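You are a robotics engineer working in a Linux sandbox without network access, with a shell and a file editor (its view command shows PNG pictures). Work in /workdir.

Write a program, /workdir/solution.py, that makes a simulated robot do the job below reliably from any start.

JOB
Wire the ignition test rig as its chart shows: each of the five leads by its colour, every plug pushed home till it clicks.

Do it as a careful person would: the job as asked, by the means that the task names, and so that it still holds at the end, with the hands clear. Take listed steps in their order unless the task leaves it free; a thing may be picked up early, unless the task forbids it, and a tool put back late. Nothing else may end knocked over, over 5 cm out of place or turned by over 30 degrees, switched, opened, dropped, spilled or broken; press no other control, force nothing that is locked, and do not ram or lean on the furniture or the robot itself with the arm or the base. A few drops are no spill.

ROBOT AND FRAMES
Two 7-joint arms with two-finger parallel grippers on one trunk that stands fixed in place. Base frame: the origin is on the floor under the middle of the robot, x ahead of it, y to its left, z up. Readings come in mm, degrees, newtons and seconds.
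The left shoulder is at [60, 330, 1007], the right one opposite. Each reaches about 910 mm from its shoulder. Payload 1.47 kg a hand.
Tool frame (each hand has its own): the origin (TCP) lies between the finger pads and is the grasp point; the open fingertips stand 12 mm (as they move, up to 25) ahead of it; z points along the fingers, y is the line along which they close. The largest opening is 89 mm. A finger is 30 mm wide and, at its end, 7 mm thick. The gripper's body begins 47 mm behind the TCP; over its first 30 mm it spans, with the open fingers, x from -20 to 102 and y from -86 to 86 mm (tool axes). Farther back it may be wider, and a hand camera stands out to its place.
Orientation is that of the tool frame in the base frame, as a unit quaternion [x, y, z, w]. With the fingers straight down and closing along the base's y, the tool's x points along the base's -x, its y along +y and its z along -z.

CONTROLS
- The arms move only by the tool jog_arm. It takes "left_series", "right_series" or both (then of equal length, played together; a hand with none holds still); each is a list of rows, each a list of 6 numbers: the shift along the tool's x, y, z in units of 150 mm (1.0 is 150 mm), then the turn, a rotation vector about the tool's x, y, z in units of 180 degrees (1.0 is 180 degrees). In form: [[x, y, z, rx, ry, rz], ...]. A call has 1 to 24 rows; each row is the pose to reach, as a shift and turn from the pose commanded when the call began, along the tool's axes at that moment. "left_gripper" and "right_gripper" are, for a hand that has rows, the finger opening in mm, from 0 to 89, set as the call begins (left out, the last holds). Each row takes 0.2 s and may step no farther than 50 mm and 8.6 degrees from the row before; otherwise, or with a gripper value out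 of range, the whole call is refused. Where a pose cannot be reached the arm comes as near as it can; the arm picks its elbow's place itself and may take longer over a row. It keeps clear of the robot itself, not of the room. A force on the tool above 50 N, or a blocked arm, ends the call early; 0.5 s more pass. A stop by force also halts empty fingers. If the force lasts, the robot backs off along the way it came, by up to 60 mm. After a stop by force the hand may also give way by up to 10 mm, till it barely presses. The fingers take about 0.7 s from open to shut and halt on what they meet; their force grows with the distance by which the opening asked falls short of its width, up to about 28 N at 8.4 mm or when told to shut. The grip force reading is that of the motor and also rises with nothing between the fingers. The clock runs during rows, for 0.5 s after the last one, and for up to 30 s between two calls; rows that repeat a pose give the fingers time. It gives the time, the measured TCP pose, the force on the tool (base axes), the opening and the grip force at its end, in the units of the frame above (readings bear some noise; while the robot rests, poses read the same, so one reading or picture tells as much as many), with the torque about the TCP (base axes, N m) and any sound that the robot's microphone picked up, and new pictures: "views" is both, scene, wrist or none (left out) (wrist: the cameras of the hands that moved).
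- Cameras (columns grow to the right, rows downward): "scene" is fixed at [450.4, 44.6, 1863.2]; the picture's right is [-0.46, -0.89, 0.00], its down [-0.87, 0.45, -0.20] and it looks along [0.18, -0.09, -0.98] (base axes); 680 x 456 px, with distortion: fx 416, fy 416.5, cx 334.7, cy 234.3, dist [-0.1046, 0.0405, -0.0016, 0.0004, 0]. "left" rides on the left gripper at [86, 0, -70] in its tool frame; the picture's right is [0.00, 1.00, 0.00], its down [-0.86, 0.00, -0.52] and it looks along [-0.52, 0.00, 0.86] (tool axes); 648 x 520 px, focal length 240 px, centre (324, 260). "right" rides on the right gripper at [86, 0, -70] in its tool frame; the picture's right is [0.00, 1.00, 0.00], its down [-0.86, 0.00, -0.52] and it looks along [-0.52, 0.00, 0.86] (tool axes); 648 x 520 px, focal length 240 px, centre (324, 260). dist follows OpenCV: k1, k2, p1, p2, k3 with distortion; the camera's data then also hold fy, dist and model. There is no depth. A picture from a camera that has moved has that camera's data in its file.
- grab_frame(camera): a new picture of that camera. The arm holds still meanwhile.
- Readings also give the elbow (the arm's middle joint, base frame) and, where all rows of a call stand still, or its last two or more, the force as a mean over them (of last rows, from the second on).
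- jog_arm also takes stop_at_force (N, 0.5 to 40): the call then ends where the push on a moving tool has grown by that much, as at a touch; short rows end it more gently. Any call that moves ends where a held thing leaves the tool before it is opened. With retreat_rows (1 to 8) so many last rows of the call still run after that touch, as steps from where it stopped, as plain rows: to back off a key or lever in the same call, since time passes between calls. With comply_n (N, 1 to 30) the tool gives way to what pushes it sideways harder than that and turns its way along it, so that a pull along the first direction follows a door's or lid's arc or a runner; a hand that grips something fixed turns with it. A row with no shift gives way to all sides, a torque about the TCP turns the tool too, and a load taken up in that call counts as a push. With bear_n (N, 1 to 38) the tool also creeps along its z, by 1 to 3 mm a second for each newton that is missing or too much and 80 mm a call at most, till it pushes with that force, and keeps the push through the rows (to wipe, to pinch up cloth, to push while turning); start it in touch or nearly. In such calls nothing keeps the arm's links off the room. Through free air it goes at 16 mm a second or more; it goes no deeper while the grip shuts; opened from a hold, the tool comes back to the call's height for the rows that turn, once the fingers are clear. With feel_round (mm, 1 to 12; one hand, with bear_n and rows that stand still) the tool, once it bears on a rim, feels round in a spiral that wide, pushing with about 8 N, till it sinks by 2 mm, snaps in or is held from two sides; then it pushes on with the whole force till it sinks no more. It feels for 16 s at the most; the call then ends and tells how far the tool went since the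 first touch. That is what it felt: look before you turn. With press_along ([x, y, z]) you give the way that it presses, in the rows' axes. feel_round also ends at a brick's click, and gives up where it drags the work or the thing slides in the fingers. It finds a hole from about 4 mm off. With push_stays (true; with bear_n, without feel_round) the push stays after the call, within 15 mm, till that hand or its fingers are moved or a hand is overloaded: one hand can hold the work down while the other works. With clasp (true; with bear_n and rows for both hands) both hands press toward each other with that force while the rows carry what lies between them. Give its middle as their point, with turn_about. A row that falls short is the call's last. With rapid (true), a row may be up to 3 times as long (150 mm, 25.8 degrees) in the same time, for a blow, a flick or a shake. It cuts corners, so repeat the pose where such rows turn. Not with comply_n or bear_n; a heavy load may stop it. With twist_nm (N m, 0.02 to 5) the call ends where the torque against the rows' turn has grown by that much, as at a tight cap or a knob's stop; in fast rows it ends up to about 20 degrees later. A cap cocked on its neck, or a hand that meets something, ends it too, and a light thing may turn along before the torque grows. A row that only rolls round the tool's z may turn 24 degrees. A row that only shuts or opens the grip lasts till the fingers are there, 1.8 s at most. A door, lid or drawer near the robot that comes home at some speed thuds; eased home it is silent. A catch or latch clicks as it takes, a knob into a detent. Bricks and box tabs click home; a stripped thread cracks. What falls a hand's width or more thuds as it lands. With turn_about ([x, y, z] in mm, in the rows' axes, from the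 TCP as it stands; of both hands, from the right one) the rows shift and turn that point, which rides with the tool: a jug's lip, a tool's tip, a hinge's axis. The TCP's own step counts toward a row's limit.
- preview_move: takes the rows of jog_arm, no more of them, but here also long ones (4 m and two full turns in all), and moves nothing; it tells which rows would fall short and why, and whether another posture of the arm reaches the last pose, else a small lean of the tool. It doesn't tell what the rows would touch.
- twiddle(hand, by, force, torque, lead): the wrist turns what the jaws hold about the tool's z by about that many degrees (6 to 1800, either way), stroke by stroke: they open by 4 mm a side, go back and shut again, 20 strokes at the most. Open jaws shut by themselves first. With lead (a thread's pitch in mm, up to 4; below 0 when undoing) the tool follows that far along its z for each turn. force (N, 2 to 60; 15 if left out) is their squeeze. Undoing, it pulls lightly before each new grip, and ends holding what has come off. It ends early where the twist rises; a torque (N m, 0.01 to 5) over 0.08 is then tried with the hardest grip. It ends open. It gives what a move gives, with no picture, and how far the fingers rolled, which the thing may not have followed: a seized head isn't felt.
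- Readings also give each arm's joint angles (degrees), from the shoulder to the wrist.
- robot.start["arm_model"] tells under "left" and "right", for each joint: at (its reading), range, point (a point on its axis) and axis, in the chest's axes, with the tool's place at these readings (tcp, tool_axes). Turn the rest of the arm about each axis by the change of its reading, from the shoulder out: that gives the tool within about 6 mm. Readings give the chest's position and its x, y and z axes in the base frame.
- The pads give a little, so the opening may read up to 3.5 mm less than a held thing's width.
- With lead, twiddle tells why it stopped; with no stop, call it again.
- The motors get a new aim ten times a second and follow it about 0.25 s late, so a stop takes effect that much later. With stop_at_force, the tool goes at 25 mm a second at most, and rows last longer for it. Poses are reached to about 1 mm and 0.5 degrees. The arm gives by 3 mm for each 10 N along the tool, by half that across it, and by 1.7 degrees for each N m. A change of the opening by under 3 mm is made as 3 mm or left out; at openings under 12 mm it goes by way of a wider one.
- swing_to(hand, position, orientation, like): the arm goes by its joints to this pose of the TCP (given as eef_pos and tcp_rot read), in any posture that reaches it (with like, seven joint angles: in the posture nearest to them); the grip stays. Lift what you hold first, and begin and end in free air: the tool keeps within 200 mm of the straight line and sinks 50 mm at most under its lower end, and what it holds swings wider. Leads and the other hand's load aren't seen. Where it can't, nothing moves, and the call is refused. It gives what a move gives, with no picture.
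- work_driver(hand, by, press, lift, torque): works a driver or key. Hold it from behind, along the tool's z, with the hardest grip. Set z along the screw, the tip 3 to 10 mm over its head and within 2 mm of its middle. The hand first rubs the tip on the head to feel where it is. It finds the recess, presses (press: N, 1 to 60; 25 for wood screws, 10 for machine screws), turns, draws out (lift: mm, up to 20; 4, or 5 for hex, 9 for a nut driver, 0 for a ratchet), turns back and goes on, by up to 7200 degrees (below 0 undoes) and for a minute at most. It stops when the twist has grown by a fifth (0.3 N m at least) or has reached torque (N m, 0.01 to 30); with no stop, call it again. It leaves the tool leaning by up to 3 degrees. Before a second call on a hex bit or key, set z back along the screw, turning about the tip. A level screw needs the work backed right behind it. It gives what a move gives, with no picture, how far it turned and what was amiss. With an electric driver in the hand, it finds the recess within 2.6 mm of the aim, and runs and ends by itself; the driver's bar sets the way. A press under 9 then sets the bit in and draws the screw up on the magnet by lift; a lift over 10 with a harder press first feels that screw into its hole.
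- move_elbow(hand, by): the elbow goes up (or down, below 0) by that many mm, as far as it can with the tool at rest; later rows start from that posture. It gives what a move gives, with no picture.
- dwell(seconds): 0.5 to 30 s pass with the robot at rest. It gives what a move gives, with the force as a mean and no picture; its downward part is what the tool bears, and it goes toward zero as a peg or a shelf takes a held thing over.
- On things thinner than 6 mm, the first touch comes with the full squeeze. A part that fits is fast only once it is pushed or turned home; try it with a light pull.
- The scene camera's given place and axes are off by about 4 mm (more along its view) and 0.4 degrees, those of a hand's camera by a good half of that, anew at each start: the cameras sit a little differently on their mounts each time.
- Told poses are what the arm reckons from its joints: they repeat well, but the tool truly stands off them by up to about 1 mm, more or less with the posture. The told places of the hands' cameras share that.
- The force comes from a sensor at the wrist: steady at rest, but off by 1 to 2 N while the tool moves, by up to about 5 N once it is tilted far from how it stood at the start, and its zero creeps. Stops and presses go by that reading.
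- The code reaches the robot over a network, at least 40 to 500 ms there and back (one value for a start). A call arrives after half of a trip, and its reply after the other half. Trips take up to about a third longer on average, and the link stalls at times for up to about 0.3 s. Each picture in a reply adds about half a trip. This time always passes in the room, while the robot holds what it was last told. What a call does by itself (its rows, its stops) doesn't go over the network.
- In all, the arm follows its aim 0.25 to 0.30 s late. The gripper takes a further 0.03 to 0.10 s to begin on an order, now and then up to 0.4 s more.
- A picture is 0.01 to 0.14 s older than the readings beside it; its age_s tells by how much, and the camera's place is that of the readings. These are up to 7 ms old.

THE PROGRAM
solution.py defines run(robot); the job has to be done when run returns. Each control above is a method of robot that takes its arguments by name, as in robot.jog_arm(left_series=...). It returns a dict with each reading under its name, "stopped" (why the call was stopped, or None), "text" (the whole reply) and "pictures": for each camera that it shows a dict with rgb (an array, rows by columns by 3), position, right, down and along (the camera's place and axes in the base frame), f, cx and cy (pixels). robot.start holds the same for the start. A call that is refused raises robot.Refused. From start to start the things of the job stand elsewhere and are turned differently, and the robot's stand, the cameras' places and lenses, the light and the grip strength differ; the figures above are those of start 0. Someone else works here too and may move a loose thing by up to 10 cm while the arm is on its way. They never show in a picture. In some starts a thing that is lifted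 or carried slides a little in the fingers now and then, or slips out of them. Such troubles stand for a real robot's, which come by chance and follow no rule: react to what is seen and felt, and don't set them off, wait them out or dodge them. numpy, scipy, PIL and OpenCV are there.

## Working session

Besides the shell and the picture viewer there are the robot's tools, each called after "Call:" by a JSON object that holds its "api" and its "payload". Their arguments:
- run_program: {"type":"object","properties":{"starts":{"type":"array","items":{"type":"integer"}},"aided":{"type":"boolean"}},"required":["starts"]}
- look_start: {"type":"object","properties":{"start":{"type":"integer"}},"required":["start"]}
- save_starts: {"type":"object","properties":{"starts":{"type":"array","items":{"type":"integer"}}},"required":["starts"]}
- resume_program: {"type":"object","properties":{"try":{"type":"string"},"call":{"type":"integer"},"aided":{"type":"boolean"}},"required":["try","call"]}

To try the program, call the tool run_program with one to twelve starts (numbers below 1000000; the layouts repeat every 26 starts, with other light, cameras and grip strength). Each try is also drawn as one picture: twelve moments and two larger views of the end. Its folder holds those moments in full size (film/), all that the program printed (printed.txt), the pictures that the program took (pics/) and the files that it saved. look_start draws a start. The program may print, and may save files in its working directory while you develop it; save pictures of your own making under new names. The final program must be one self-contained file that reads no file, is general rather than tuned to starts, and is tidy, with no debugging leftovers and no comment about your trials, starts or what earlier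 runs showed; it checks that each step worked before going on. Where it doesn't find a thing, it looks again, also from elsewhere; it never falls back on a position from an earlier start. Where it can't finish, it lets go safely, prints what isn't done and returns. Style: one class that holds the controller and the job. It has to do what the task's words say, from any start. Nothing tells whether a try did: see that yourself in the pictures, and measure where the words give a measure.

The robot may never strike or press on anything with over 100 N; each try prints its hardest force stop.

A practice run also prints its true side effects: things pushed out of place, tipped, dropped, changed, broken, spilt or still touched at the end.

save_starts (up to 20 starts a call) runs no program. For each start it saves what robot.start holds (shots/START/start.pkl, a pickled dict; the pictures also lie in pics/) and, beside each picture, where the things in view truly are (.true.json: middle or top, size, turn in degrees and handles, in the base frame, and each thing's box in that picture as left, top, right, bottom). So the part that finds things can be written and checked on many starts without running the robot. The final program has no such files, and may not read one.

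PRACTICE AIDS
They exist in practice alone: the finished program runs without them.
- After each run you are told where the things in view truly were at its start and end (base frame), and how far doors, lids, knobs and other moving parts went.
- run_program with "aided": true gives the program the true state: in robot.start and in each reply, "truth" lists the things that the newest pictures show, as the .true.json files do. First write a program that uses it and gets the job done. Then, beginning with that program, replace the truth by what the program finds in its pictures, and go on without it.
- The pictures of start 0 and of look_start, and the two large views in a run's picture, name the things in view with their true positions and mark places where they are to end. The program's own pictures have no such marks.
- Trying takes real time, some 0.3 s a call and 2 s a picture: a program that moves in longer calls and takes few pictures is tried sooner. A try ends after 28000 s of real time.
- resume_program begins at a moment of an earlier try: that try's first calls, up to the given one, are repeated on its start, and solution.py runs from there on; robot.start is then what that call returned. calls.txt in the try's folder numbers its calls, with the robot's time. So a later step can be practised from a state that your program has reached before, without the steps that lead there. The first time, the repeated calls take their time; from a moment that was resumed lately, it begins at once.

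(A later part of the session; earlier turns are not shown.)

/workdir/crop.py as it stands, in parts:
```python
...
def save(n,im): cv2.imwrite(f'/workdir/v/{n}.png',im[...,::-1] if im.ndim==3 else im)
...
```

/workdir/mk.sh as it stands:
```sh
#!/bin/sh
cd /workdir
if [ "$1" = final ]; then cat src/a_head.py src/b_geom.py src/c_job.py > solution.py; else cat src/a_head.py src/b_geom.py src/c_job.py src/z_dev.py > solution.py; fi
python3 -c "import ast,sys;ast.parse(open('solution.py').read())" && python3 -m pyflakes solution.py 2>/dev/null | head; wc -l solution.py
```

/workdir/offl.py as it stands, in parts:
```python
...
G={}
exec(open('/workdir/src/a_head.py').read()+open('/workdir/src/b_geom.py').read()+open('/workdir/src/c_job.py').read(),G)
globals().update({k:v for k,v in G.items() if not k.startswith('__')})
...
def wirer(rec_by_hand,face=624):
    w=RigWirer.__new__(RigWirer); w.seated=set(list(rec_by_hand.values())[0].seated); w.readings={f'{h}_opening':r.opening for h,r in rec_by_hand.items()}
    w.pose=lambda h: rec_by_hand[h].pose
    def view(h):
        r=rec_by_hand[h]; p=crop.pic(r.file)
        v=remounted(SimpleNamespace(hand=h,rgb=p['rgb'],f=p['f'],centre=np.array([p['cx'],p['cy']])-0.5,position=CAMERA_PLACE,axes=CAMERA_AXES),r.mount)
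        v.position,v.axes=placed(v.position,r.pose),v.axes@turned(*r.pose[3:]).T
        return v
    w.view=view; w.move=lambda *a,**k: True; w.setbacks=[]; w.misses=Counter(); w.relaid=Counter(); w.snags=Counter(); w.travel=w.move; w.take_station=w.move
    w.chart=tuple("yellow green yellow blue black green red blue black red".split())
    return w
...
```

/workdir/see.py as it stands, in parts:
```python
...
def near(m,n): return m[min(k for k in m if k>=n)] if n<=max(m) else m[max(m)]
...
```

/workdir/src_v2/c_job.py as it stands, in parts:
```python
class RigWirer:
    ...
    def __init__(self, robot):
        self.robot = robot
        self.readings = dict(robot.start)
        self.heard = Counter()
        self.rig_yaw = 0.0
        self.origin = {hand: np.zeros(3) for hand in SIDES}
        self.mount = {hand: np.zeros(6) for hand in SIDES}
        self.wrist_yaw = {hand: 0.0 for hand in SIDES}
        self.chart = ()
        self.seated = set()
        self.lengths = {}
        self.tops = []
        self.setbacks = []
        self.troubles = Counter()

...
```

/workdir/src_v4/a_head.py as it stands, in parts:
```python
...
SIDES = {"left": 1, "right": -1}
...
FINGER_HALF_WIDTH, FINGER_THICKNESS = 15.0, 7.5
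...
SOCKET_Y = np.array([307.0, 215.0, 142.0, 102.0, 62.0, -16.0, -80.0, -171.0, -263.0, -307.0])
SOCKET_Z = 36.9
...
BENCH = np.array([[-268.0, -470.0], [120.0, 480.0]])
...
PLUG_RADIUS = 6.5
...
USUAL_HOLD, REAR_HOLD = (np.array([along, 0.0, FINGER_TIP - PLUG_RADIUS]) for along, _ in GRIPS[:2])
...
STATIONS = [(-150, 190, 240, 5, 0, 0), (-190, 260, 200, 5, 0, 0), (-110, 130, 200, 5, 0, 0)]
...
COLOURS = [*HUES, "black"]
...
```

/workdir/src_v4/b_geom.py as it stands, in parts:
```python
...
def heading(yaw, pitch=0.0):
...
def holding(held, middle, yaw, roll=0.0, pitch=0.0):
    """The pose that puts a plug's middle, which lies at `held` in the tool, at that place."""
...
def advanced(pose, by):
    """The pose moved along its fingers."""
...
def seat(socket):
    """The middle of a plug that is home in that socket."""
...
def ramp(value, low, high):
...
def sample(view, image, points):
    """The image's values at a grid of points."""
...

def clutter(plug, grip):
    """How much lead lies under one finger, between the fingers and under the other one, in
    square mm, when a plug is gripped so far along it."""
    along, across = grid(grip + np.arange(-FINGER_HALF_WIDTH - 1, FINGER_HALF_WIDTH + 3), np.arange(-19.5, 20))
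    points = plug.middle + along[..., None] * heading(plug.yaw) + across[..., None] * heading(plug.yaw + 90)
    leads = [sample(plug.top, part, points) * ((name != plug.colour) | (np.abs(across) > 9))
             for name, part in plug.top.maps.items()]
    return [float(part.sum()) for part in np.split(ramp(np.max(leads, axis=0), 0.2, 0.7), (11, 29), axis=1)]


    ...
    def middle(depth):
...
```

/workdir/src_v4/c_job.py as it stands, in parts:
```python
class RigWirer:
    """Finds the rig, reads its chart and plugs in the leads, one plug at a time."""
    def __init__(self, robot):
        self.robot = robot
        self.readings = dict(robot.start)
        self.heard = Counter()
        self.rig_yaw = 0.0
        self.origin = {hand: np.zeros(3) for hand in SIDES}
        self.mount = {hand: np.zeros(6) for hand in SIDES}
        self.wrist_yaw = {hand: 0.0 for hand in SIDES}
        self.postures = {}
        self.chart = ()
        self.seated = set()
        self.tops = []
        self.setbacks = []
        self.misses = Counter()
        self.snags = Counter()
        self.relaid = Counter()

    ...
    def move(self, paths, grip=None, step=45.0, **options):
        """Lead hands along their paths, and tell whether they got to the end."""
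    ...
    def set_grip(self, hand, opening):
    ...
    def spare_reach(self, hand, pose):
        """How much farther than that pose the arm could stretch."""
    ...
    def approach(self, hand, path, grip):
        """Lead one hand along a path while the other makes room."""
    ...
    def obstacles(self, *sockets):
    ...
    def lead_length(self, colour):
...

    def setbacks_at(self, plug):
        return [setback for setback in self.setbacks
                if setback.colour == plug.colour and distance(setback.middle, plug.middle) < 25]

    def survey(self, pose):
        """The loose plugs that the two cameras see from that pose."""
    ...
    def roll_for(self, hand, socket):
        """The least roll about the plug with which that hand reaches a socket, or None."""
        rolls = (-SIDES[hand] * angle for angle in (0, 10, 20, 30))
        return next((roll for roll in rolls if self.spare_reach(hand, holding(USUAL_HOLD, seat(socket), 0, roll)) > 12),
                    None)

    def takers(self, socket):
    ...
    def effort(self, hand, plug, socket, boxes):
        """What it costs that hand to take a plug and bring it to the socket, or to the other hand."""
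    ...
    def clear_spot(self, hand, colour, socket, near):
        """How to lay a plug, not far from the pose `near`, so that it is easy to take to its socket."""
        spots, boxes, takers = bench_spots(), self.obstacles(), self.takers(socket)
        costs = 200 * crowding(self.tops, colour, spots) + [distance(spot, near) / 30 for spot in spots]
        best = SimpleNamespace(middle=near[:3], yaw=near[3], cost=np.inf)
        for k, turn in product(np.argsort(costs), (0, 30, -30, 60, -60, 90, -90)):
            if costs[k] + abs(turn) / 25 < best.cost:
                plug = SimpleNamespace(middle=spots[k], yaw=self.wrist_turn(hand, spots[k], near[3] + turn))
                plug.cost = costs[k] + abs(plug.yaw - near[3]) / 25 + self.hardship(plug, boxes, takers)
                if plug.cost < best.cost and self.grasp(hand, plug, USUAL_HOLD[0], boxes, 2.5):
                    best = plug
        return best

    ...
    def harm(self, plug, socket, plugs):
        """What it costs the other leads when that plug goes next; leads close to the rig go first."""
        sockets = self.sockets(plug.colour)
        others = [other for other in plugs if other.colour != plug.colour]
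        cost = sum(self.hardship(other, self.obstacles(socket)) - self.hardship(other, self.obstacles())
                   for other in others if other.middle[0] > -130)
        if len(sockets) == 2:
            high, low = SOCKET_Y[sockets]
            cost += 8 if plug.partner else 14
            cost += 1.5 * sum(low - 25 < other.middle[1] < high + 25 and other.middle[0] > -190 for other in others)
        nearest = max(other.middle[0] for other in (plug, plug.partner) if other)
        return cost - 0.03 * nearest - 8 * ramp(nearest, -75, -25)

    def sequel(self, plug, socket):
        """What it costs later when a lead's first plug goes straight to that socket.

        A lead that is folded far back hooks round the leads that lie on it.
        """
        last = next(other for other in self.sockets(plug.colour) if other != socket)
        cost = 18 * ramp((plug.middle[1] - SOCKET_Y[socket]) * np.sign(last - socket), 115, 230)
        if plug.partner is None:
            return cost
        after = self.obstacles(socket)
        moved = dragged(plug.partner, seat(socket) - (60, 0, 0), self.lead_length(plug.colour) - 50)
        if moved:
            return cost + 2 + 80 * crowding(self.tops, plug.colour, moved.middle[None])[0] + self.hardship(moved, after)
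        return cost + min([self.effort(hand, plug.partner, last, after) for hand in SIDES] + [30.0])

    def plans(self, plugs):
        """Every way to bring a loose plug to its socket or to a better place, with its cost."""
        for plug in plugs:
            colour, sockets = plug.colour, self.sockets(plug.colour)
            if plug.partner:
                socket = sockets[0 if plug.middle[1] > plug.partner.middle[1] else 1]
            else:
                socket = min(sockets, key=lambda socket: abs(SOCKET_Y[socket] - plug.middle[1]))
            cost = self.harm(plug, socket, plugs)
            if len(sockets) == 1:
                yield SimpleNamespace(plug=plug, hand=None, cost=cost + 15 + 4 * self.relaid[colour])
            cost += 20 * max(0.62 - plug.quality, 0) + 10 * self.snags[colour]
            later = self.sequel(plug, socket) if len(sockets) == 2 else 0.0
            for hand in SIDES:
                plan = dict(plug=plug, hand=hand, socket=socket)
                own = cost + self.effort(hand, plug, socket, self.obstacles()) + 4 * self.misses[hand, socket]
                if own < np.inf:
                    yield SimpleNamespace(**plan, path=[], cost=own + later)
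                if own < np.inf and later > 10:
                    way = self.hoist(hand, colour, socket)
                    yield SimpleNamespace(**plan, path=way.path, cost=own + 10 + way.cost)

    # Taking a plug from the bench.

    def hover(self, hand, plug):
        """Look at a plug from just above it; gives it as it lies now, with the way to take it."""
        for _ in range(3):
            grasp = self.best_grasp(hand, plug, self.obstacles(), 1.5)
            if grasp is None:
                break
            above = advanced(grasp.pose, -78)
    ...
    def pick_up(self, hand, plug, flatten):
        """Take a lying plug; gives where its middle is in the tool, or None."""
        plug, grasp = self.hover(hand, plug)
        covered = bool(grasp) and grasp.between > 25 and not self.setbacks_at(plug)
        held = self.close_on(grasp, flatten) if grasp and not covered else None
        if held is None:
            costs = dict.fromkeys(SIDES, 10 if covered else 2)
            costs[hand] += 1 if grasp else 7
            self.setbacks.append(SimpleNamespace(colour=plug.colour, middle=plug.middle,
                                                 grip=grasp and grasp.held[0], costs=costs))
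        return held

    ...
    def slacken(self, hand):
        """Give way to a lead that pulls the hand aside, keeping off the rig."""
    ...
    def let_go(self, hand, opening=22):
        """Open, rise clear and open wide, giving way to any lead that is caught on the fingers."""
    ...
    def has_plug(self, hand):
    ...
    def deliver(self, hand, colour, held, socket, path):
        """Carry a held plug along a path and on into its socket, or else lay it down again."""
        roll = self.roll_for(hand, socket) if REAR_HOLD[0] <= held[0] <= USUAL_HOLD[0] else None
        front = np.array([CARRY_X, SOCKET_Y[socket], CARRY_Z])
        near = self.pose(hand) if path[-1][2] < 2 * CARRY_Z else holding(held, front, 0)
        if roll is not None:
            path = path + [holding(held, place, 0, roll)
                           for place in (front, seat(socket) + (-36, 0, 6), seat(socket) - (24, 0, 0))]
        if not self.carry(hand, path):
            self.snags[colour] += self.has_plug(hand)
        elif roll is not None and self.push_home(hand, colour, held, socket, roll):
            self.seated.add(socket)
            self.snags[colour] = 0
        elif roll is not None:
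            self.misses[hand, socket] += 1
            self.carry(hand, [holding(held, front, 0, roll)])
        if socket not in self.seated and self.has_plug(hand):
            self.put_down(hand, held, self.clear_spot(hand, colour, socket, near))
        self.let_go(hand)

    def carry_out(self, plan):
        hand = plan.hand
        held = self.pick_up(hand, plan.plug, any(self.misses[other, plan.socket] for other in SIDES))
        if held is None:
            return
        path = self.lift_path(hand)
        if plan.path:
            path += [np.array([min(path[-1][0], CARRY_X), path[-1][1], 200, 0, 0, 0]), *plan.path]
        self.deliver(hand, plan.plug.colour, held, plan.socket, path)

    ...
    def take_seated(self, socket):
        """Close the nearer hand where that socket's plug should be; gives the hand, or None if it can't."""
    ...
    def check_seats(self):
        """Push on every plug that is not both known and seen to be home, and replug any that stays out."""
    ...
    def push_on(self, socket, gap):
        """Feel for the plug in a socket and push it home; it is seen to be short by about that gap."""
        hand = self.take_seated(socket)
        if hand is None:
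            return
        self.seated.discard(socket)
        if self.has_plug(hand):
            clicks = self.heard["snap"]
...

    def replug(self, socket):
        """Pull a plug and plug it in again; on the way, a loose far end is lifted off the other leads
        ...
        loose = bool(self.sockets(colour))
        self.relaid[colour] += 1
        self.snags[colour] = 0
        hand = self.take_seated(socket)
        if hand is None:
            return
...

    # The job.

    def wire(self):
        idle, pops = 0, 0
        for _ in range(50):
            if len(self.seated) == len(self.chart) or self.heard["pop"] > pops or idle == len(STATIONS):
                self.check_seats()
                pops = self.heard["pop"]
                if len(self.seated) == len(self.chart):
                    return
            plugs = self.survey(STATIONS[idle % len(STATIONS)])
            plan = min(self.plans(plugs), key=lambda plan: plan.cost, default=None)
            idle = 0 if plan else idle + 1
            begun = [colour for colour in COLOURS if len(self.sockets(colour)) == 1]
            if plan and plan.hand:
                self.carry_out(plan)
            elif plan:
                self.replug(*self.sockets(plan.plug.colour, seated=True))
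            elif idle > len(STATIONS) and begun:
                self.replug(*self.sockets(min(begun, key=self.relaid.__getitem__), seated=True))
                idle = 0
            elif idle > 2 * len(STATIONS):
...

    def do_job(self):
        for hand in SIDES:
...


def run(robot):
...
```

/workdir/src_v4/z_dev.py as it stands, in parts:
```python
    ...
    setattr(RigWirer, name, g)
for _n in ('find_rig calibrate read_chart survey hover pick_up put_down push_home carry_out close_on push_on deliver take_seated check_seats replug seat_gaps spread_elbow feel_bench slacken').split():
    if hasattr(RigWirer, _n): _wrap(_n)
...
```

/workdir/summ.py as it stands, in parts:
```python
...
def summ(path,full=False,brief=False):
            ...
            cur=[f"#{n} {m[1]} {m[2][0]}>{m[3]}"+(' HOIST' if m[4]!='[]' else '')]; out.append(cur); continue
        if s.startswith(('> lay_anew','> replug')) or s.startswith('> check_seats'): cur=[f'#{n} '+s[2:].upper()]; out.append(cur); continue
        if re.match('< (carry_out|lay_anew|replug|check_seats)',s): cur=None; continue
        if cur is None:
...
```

View /workdir/v/a.png

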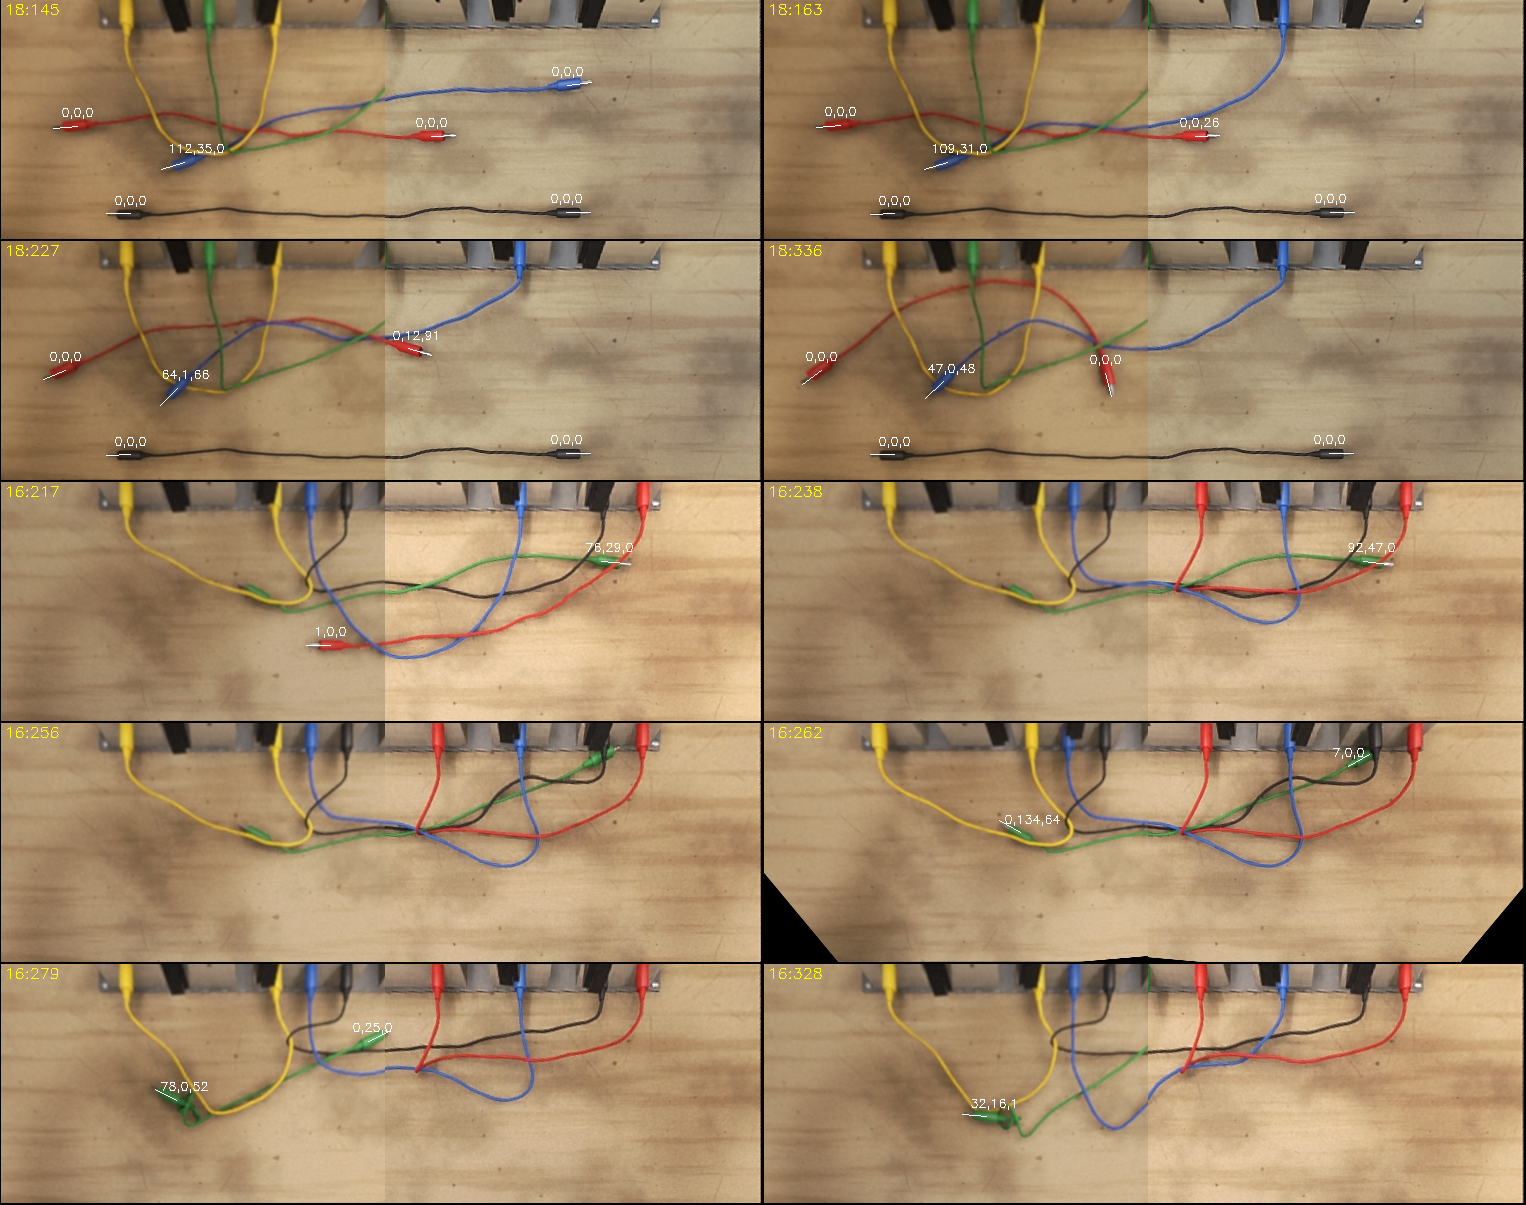

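```bash
cd /workdir && python3 - <<'E'
from offl import *
w=RigWirer.__new__(RigWirer); w.rig_yaw=0
for face in (674,724,750):
    w.origin={h:np.array([face,0,740.]) for h in SIDES}
    print(face)
    for roll in (0,10,20,30):
        print(roll,[round(w.spare_reach('left',holding(USUAL_HOLD,np.array([-15,y,SOCKET_Z]),0,-roll))) for y in range(-150,451,50)])
E
cat t2.py; grep -h "< calibrate" runs/0[12]*/log.txt | sed "s/.*'left': array(\[//; s/\].*//" | awk -F, '{printf "%d/%d\n",($1+10)/25,($2+112)/25}' | sort | uniq -c | tr '\n' ' '
```

```text
674
0 [-39, -9, 19, 45, 68, 88, 104, 117, 125, 130, 130, 126, 119]
10 [-11, 18, 43, 67, 87, 103, 116, 125, 130, 131, 127, 119, 108]
20 [14, 41, 64, 85, 102, 115, 125, 130, 131, 128, 121, 109, 94]
30 [35, 59, 81, 99, 113, 124, 130, 132, 129, 123, 112, 97, 78]
724
0 [-78, -50, -23, 1, 22, 41, 56, 68, 76, 80, 80, 77, 70]
10 [-52, -25, 0, 21, 40, 55, 67, 76, 80, 81, 77, 70, 60]
20 [-28, -3, 19, 38, 54, 67, 75, 80, 81, 78, 72, 61, 47]
30 [-8, 15, 35, 51, 65, 74, 80, 82, 80, 73, 63, 50, 32]
750
0 [-99, -71, -46, -22, -1, 16, 31, 42, 50, 54, 54, 51, 44]
10 [-73, -47, -24, -3, 15, 30, 42, 50, 54, 55, 52, 45, 34]
20 [-50, -26, -5, 14, 29, 41, 50, 54, 55, 53, 46, 36, 22]
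30 [-31, -9, 10, 26, 39, 49, 54, 56, 54, 48, 38, 25, 8]
from offl import *
import time
for a in sys.argv[1:]:
    run,ns=a.split(':'); S=surveys(run)
    cal=open(f'/workdir/runs/{run}/log.txt').read().split('< calibrate')[1].split('\n>')[0]
    for n in ns.split(','):
        s=min(S,key=lambda s:abs(s['left'].n-int(n))); w=wirer(s)
        w.origin={h:np.array([float(v) for v in re.search(h+r"': array\(\[(.*?)\]",cal)[1].split(',')]) for h in SIDES}; w.rig_yaw=float(cal.split()[-1])
        t=time.time(); P=w.survey(STATIONS[0]); pl=sorted(w.plans(P),key=lambda p:p.cost)
        print(run,s['left'].n,f'{time.time()-t:.1f}s',sorted(w.seated),' '.join(f"{p.colour[:3]}({p.middle[0]:.0f},{p.middle[1]:.0f},{p.yaw:.0f})" for p in P))
        print('     ',' | '.join(f"{p.plug.colour[:3]}({p.plug.middle[1]:.0f}) "+(f"{p.hand[0]}>{p.socket}{' H'+str(p.path[0][:2].round()) if p.path else ''}" if p.hand else 'RELAY')+f" {p.cost:.1f}" for p in pl[:5]))
      3 25/3       3 25/4       2 25/5       1 25/8       2 27/1       4 27/3       2 27/5       1 27/6       3 27/7       1 27/9       1 29/2       1 29/3       1 29/5       1 29/7       1 29/9 
```

```bash
cd /workdir && python3 - <<'E'
p='src/c_job.py'; s=open(p).read()
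def rep(a,b,cnt=1):
    global s
    assert s.count(a)==cnt,(a,s.count(a)); s=s.replace(a,b)
rep('''        rolls = (-SIDES[hand] * angle for angle in (0, 10, 20, 30))
        return next((roll for roll in rolls if self.spare_reach(hand, holding(USUAL_HOLD, seat(socket), 0, roll)) > 12),
                    None)
''','''        for roll in -SIDES[hand] * np.arange(0, 31, 10):
            if self.spare_reach(hand, holding(USUAL_HOLD, seat(socket), 0, roll)) > 22:
                return roll
        return None
''')
rep('''        best = SimpleNamespace(middle=near[:3], yaw=near[3], cost=np.inf)
''','''        for other in self.sockets(colour, seated=True):
            costs += 50 * ramp(np.linalg.norm(spots - seat(other), axis=1) - self.lead_length(colour), -110, -60)
        best = SimpleNamespace(middle=near[:3], yaw=near[3], cost=np.inf)
''')
rep("            cost += 8 if plug.partner else 14\n            cost += 1.5 * sum(","            cost += 8 + 1.5 * sum(")
rep('''        last = next(other for other in self.sockets(plug.colour) if other != socket)
        cost = 18 * ramp((plug.middle[1] - SOCKET_Y[socket]) * np.sign(last - socket), 115, 230)
        if plug.partner is None:
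            return cost
''','''        if plug.partner is None:
            return 30.0
        last = next(other for other in self.sockets(plug.colour) if other != socket)
        cost = 18 * ramp((plug.middle[1] - SOCKET_Y[socket]) * np.sign(last - socket), 115, 230)
''')
a=s.index('    def plans(self, plugs):'); b=s.index('    # Taking a plug from the bench.')
s=s[:a]+'''    def plans(self, plug, plugs):
        """Every way to bring a loose plug to its socket, with its cost; a plan without a hand is to
        lay the lead anew. A plan's chore is the part of its cost that putting it off would not save."""
        colour, sockets = plug.colour, self.sockets(plug.colour)
        if plug.partner:
            socket = sockets[0 if plug.middle[1] > plug.partner.middle[1] else 1]
        else:
            socket = min(sockets, key=lambda socket: abs(SOCKET_Y[socket] - plug.middle[1]))
        cost = self.harm(plug, socket, plugs)
        anew = 15 + 4 * self.relaid[colour] if len(sockets) == 1 else 55 + 12 * self.relaid[colour]
        yield SimpleNamespace(plug=plug, hand=None, cost=cost + anew, chore=0.0)
        cost += 20 * max(0.62 - plug.quality, 0) + self.troubles[colour]
        later = self.sequel(plug, socket) if len(sockets) == 2 else 0.0
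        for hand in SIDES:
            own = cost + self.effort(hand, plug, socket, self.obstacles()) + 4 * self.misses[hand, socket]
            ways = [([], later)]
            if own < np.inf and later > 10:
                hoist = self.hoist(hand, colour, socket)
                ways.append((hoist.path, 10 + hoist.cost))
            for path, chore in ways:
                yield SimpleNamespace(plug=plug, hand=hand, socket=socket, path=path, cost=own + chore, chore=chore)

    def next_plan(self, plugs):
        """The best plan for the lead that should go next, or None if no plug is in sight."""
        plans = [plan for plug in plugs for plan in self.plans(plug, plugs)]
        bests = {plan.plug.colour: plan for plan in sorted(plans, key=lambda plan: -plan.cost)}
        return min(bests.values(), key=lambda plan: plan.cost - 0.7 * plan.chore, default=None)

'''+s[b:]
rep("self.snags = Counter()","self.troubles = Counter()")
rep("            self.snags[colour] += self.has_plug(hand)\n","            self.troubles[colour] += 8 * self.has_plug(hand)\n")
rep("            self.seated.add(socket)\n            self.snags[colour] = 0\n","            self.seated.add(socket)\n            self.troubles[colour] = 0\n")
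rep('''        hand = plan.hand
        held = self.pick_up''','''        hand = plan.hand
        self.troubles[plan.plug.colour] += 2
        held = self.pick_up''')
rep('''        self.relaid[colour] += 1
        self.snags[colour] = 0
        hand = self.take_seated(socket)''','''        hand = self.take_seated(socket)''')
rep('''    # The job.
''','''    def draw_out(self, colour):
        """Pinch a lead where it lies free, lift it off the others and lay it along the bench's front edge."""
        grasps = []
        for stretch, hand in product([part for top in self.tops for part in find_stretches(top, colour)], SIDES):
            grasp = self.grasp(hand, stretch, 0.0, self.obstacles(), 2.5)
            if grasp:
                grasp.cost += sum(clutter(stretch, 0.0)) / 12 + 6 * len(self.setbacks_at(stretch))
                grasps.append((grasp, stretch))
        if not grasps:
            return
        grasp, stretch = min(grasps, key=lambda pair: pair[0].cost)
        hand, side, front = grasp.hand, SIDES[grasp.hand], BENCH[0, 0] + 60
        self.note_setback(stretch, hand, grasp, 0)
        if self.approach(hand, [advanced(grasp.pose, -120), advanced(grasp.pose, -20)], grasp.opening):
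            self.move({hand: [advanced(grasp.pose, 3)]}, step=2, stop_at_force=2.5)
            self.set_grip(hand, 0)
            path = [advanced(grasp.pose, -80), np.array([front, 0, self.lead_length(colour), 0, 60, 0]),
                    np.array([front, 300 * side, 60, 0, 0, 0])]
            if not self.move({hand: path}, step=25, stop_at_force=8):
                self.slacken(hand)
                pose = self.pose(hand)
                self.move({hand: [np.array([*pose[:2], 60, pose[3], 0, 0])]}, step=25, stop_at_force=4)
        self.let_go(hand)

    def lay_anew(self, colour):
        """Get a lead out from under the others, by its seated plug or else by the lead itself."""
        self.relaid[colour] += 1
        self.troubles[colour] = 0
        seated = self.sockets(colour, seated=True)
        if seated:
            self.replug(seated[0])
        else:
            self.draw_out(colour)

    # The job.
''')
rep('''            costs = dict.fromkeys(SIDES, 10 if covered else 2)
            costs[hand] += 1 if grasp else 7
            self.setbacks.append(SimpleNamespace(colour=plug.colour, middle=plug.middle,
                                                 grip=grasp and grasp.held[0], costs=costs))
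''','''            self.note_setback(plug, hand, grasp, 8 if covered else 1)
''')
rep('''    def setbacks_at(self, plug):''','''    def note_setback(self, plug, hand, grasp, cost):
        """Remember a try at a plug, so that the next one there is made in another way."""
        costs = {other: cost + (other == hand) * (1 if grasp else 7) for other in SIDES}
        self.setbacks.append(SimpleNamespace(colour=plug.colour, middle=plug.middle, costs=costs,
                                             grip=grasp and grasp.held[0]))

    def setbacks_at(self, plug):''')
a=s.index('    def wire(self):'); b=s.index('    def do_job(self):')
s=s[:a]+'''    def wire(self):
        idle, pops = 0, 0
        for _ in range(70):
            if len(self.seated) == len(self.chart) or self.heard["pop"] > pops or idle == len(STATIONS):
                self.check_seats()
                pops = self.heard["pop"]
                if len(self.seated) == len(self.chart):
                    return
            plan = self.next_plan(self.survey(STATIONS[idle % len(STATIONS)]))
            idle = 0 if plan else idle + 1
            if plan and plan.hand:
                self.carry_out(plan)
            elif plan:
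                self.lay_anew(plan.plug.colour)
            elif idle > len(STATIONS):
                self.lay_anew(min(filter(self.sockets, COLOURS), key=self.relaid.get))
                idle = 0

'''.replace("self.relaid.get","self.relaid.__getitem__")+s[b:]
open(p,'w').write(s)

p='src/b_geom.py'; s=open(p).read()
rep('''def clutter(plug, grip):''','''def find_stretches(top, colour):
    """Places where a lead runs straight for a finger's width, each given as a plug lying either way."""
    yaws = range(0, 180, 15)
    lines = np.linspace(-FINGER_HALF_WIDTH, FINGER_HALF_WIDTH, 11)[:, None, None] * [heading(yaw) for yaw in yaws]
    for point in top.points[::3, ::3][top.maps[colour][::3, ::3] > 0.7]:
        fits = sample(top, top.maps[colour], point + lines).mean(axis=0)
        for turn in (0, 180) if fits.max() > 0.7 else ():
            yield SimpleNamespace(colour=colour, middle=np.array([*point[:2], PLUG_RADIUS]),
                                  yaw=yaws[fits.argmax()] - turn, top=top)


def clutter(plug, grip):''')
open(p,'w').write(s)
p='src/z_dev.py'; s=open(p).read()
rep("feel_bench slacken'","feel_bench slacken draw_out'")
open(p,'w').write(s)
p='summ.py'; s=open(p).read()
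rep("('> lay_anew','> replug')","('> lay_anew','> replug','> draw_out')")
rep("lay_anew|replug|","lay_anew|replug|draw_out|")
open(p,'w').write(s)
p='offl.py'; s=open(p).read()
rep("w.snags=Counter()","w.troubles=Counter()")
open(p,'w').write(s)
p='t2.py'; s=open(p).read()
rep("pl=sorted(w.plans(P),key=lambda p:p.cost)","pl=[p for q in P for p in w.plans(q,P)]; pl=sorted({p.plug.colour:p for p in sorted(pl,key=lambda p:-p.cost)}.values(),key=lambda p:p.cost-0.7*p.chore)")
rep('''f" {p.cost:.1f}"''','''f" {p.cost-0.7*p.chore:.1f}/{p.chore:.0f}"''')
rep("""print(run,s['left'].n,f'{time.time()-t:.1f}s',sorted(w.seated),' '.join(f"{p.colour[:3]}({p.middle[0]:.0f},{p.middle[1]:.0f},{p.yaw:.0f})" for p in P))""","""print(run[-2:],s['left'].n,len(w.seated),end='')""")
open(p,'w').write(s)
E
./mk.sh; python3 summ.py 020_start16 | cut -c1-60 | sed -n 2,12p; python3 t2.py 020_start16:33,93,111,143,218 020_start18:33,96,143 017_start13:24,76,113 017_start15:24,67,96 016_start8:60,96,142 020_start17:33,154
```

```text
1296 solution.py
  #33 yellow(-79,325,94 q0.86 c[0, 0, 0]) l>0 H:q0.88 z19.1 
  #51 yellow(-77,3,-62 q0.86 c[7, 0, 0]) l>2 SHORT#54 SHORT#
  #59 yellow(-77,3,-62 q0.86 c[0, 0, 0]) r>2 H:q0.89 z21.2 D
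  #74 yellow(-87,69,-35 q0.87 c[50, 8, 14]) l>2 H:q0.89 G13 
  #89 yellow(-89,101,-32 q0.86 c[34, 10, 0]) l>2 H:q0.88 c[1
  #107 blue(-196,191,94 q0.83 c[0, 0, 0]) l>3 H:q0.87 z19.1 
  #125 blue(-210,-307,-94 q0.85 c[0, 0, 0]) r>7 H:q0.87 z19.
  #143 black(-132,-262,-91 q0.75 c[0, 0, 0]) r>8 H:q0.84 z19
  #161 black(-112,227,86 q0.62 c[0, 0, 0]) l>4 H:q0.81 z19.1
  #177 black(-92,234,85 q0.62 c[0, 0, 0]) l>4 H:q0.81 z19.1 
  #197 red(-140,-24,-85 q0.83 c[0, 0, 0]) r>9 H:q0.80 z19.1 
16 34 0      yel(325) l>0 11.7/4 | gre(179) l>1 13.8/3 | blu(191) l>3 18.9/1 | bla(-262) r>8 19.3/5 | red(-23) r>9 21.8/5
16 90 1      yel(101) l>2 5.4/0 | gre(179) l>1 13.5/3 | bla(-262) r>8 17.4/3 | red(-23) r>9 20.6/6 | blu(191) l>3 22.5/1
16 108 2      blu(191) l>3 16.1/1 | gre(182) l>1 18.0/3 | red(-23) r>9 20.2/4 | bla(-262) r>8 H[-223.  140.] 21.0/14
16 144 4      gre(181) l>1 19.1/6 | bla(-262) r>8 H[-208.  125.] 20.6/12 | red(-23) r>9 20.7/5
16 217 7      red(67) r>6 9.6/0 | gre(-271) r>5 H[-223. -300.] 36.2/25
18 34 0      yel(348) l>0 11.7/2 | blu(-228) r>7 15.5/1 | red(-60) r>9 16.3/8 | bla(-229) r>8 21.2/4 | gre(-347) r>5 H[-208.  275.] 30.8/14
18 97 2      gre(-347) r>5 H[-208.  275.] 5.7/15 | blu(-228) r>7 15.9/7 | red(-60) r>9 15.9/7 | bla(-229) r>8 19.9/4
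18 145 4      blu(-229) r>7 14.4/7 | red(-60) r>9 16.3/8 | bla(-229) r>8 19.9/4
13 25 0      yel(336) l>0 9.6/6 | blu(102) l>3 11.6/7 | gre(100) l>1 16.6/8 | bla(-212) r>8 16.9/7 | red(-37) r>9 H[-208.  -10.] 19.1/11
13 77 2      blu(101) l>3 10.1/7 | bla(-212) r>8 15.6/8 | gre(105) l>1 16.6/8 | red(-38) r>9 H[-208.  -10.] 17.6/11
13 114 2      gre(105) l>1 12.0/3 | blu(97) l>3 17.2/2 | bla(-142) r>8 H[-208.  125.] 20.7/18 | red(396) l>6 H[-208.  245.] 21.2/19
15 27 0      yel(-47) l>2 H[-208.  455.] 11.6/11 | red(348) l>6 H[-223. -360.] 15.9/14 | blu(139) l>3 18.0/1 | bla(-238) r>8 19.6/3 | gre(57) l>1 21.7/4
15 68 2      yel(-47) l>2 H[-208.  455.] 10.2/11 | red(-97) r>9 14.3/8 | bla(-239) r>8 19.6/3 | gre(57) l>1 H[-208. -165.] 22.6/12
15 97 3      yel(-46) l>2 H[-208.  455.] 10.5/11 | red(69) l>6 10.7/0 | bla(-239) r>8 19.6/3 | gre(57) l>1 H[-208. -165.] 24.2/12
t8 61 2      gre(-416) r>5 H[-223. -300.] 6.4/15 | bla(-279) r>8 15.4/5 | blu(135) l>3 15.8/1 | red(-196) r>9 21.9/10
t8 97 4      gre(23) l>1 H[-223. -165.] 4.4/12 | bla(-279) r>8 15.4/5 | red(-193) r>9 16.0/6
t8 143 6      bla(-280) r>8 14.1/6 | red(-194) r>9 16.2/7
17 34 0      red(-51) r>9 4.4/6 | yel(300) l>0 11.5/4 | gre(53) l>1 17.5/3 | blu(114) l>3 19.8/3 | bla(-282) r>8 20.3/3
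17 155 3      red(-38) r>6 4.9/0 | gre(47) l>1 13.9/3 | blu(114) l>3 18.3/3 | bla(-282) r>8 19.0/4
```

```bash
cd /workdir && grep -n "^ *#25[0-4] " runs/020_start16/log.txt | cut -c1-120; cat > /tmp/c1.py <<'E'
w.survey(STATIONS[0])
w.lay_anew('green')
w.wire()
E
python3 mkres.py 020_start16 252 /tmp/c1.py
```

```text
477:      #250 t616 r [ -75.8 -269.4   32.6  -98.     0.    10.2] F[0.1, -0.4, 2.8] o19.2  
478:      #251 t618 r [ -74.9 -269.2   31.6  -98.1    0.     9.7] F[0.0, -0.2, 1.4] o2.0 gripper=0.0 
479:      #252 t620 r [ -74.9 -269.2   31.6  -98.1    0.     9.7] F[-0.4, -0.2, 1.2] o18.9 gripper=19.0 
480:      #253 t624 r [ -89.1 -267.3  113.9  -98.1    0.     9.7] F[-0.1, -0.3, 0.8] o18.9 t_force=4 
481:      #254 t626 r [ -89.2 -267.3  113.8  -98.1    0.     9.7] F[-0.1, -0.4, 1.0] o88.7 gripper=89.0 
[0, 2, 3, 4, 6, 7, 8, 9] {'l': 10.0, 'r': -98.1}
```

Call:
{"api": "resume_program", "payload": {"try": "020_start16", "call": 252}}

```text
start 16: the program ran to its end; ended at 796 s after 57 calls; force stops 0; side effects: none; picture: runs/021_start16/film.png
truly, at the start (base frame, mm): black lead middle [604.0, -26.0, 742.0]; black plug middle [613.0, 248.0, 746.0], turned -2.0 degrees; black plug middle [593.0, -301.0, 746.0], turned 178.0 degrees; blue lead middle [529.0, -92.0, 742.0]; blue plug middle [538.0, 156.0, 746.0], turned -2.0 degrees; blue plug middle [519.0, -340.0, 746.0], turned 178.0 degrees; red lead middle [564.0, 161.0, 742.0]; red plug middle [535.0, 384.0, 746.0], turned 7.0 degrees; red plug middle [587.0, -63.0, 746.0], turned -176.0 degrees; green lead middle [630.0, -81.0, 743.0]; green plug middle [603.0, 145.0, 747.0], turned 90.0 degrees; green plug middle [654.0, -307.0, 746.0], turned -174.0 degrees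; yellow lead middle [661.0, 96.0, 743.0]; yellow plug middle [645.0, 290.0, 746.0], turned 4.0 degrees; yellow plug middle [675.0, -98.0, 746.0], turned -176.0 degrees
truly, at the end (base frame, mm): black lead middle [630.0, -101.0, 750.0]; black plug middle [712.0, 25.0, 777.0], turned 90.0 degrees; black plug middle [712.0, -300.0, 777.0], turned -77.0 degrees; blue lead middle [623.0, -102.0, 755.0]; blue plug middle [712.0, 65.0, 777.0], turned 92.0 degrees; blue plug middle [712.0, -208.0, 777.0], turned -89.0 degrees; red lead middle [638.0, -194.0, 760.0]; red plug middle [712.0, -117.0, 777.0], turned 89.0 degrees; red plug middle [712.0, -344.0, 777.0], turned -92.0 degrees; green lead middle [616.0, 46.0, 770.0]; green plug middle [712.0, 178.0, 777.0], turned 91.0 degrees; green plug middle [712.0, -53.0, 777.0], turned 80.0 degrees; yellow lead middle [634.0, 149.0, 762.0]; yellow plug middle [712.0, 270.0, 777.0], turned 101.0 degrees; yellow plug middle [712.0, 105.0, 777.0], turned -89.0 degrees
seated 10
```

```bash
cd /workdir && ./mk.sh; python3 lg.py 021_start16 3 14 150; python3 summ.py 021_start16 | cut -c1-150; python3 see.py 2 1 0,60,648,400 021_start16:2,3,14,15
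```

```text
1296 solution.py
< survey
> draw_out [green]
#4 t629 l [-323.2 457.1 261.2 9.7 0.3 0.3] F[0.7, 0.4, -0.2] o24.0 | r [ -73. -125.7 44.9 -75. 0.1 0.1] F[0.2, -0.3, 1.3] o24.0 g24.0 g24.0
#5 t632 r [ -73.3 -125.8 24.2 -75. 0.1 0.1] F[0.1, -0.5, 1.8] o24.0 f2.5
#6 t634 r [ -73.2 -125.8 24.2 -75. 0.1 0.1] F[0.1, -0.6, 1.3] o3.2 g0.0
#7 t652 r [-188. -18.5 401.6 -11. 50.8 0.2] F[-0.2, -0.1, 1.2] o2.7 f8
#8 t672 r [-207.7 -256.5 120.3 -0.1 9.3 0.1] F[0.0, -0.5, 1.4] o2.7 f8
#9 t677 r [-208.6 -299.8 60.2 -0.3 0.2 -0.2] F[0.0, -0.5, 1.7] o2.7 f8
#10 t678 r [-208.5 -299.7 60.3 -0.3 -0.1 -0.6] F[-0.3, -0.6, 1.4] o21.9 g22.0
#11 t682 r [-208.4 -300. 114.8 -0.3 -0.1 -0.5] F[-0.4, -0.4, 1.2] o21.9 f4
#12 t684 r [-208.4 -300. 114.6 -0.3 -0.1 -0.5] F[-0.4, -0.5, 1.1] o88.7 g89.0
< draw_out None
#13 t687 l [-150. 189.9 239.8 5.2 0. 0.2] F[0.6, 0.3, 0.1] o24.0 | r [-150.5 -190.1 240.4 -5. -0. 0.5] F[0.0, -0.6, 1.7] o23.6 g24.0 g24.0
> spread_elbow [right]
#14 t689 r [-284.2 -224.3 289.2 -0.1 0.2 0.1] F[-0.4, -0.6, 1.5] o23.6 hand=right
< spread_elbow None
== 021_start16 t 795 | seated 10
  < survey []
  #1 DRAW_OUT [GREEN]  o3.2 +Er
  #15 green(-201,-92,30 q0.83 c[0, 0, 0]) l>1 H:q0.87 z19.1 t-0.4 OK
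  #34 green(-183,-117,-64 q0.83 c[0, 0, 0]) r>5 H:q0.86 z19.1 t1.2 OK
  #51 CHECK_SEATS [] [0. 0.2 0. 0. 0.5 0.5 1. 0.2 1. 0.5]
```

View /workdir/v/a.png

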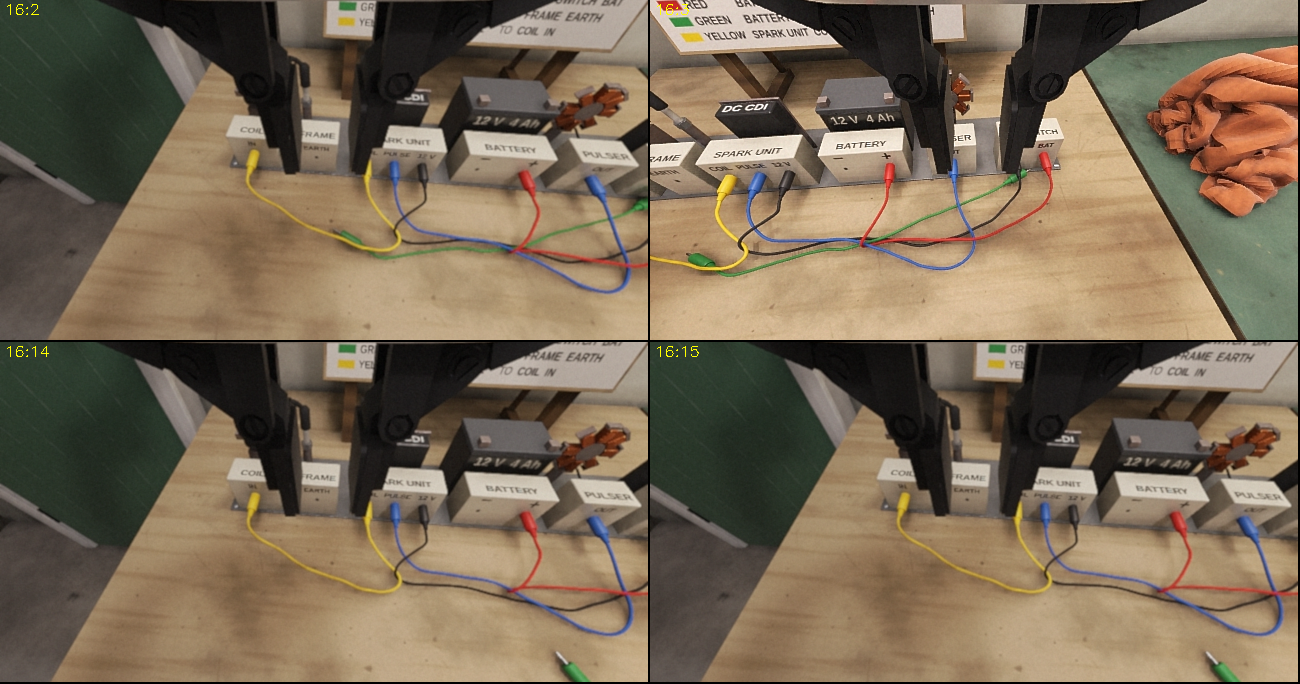

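```bash
cd /workdir && ls && wc -l src/*.py solution.py && cat mk.sh
```

```text
ba0.py
ba1.py
base.py
cal.pkl
crop.py
ih1.py
ih2.py
ih3.py
ih4.py
inh.py
lay.py
layouts.pkl
lg.py
m0.py
m1.py
m2.py
m3.py
mk.sh
mk_collect.py
mkres.py
mt.py
mt2.py
offl.py
pics
reach.py
rig0.py
runs
see.py
shots
solution.py
src
src_v1
src_v2
src_v3
src_v4
start0
summ.py
t1.py
t2.py
t3.py
t4.py
t5.py
t6.py
t7.py
t8.py
t9.py
truth0.pkl
tv1.py
v
x1.py
    66 src/a_head.py
   423 src/b_geom.py
   746 src/c_job.py
    61 src/z_dev.py
  1296 solution.py
  2592 total
#!/bin/sh
cd /workdir
if [ "$1" = final ]; then cat src/a_head.py src/b_geom.py src/c_job.py > solution.py; else cat src/a_head.py src/b_geom.py src/c_job.py src/z_dev.py > solution.py; fi
python3 -c "import ast,sys;ast.parse(open('solution.py').read())" && python3 -m pyflakes solution.py 2>/dev/null | head; wc -l solution.py
```

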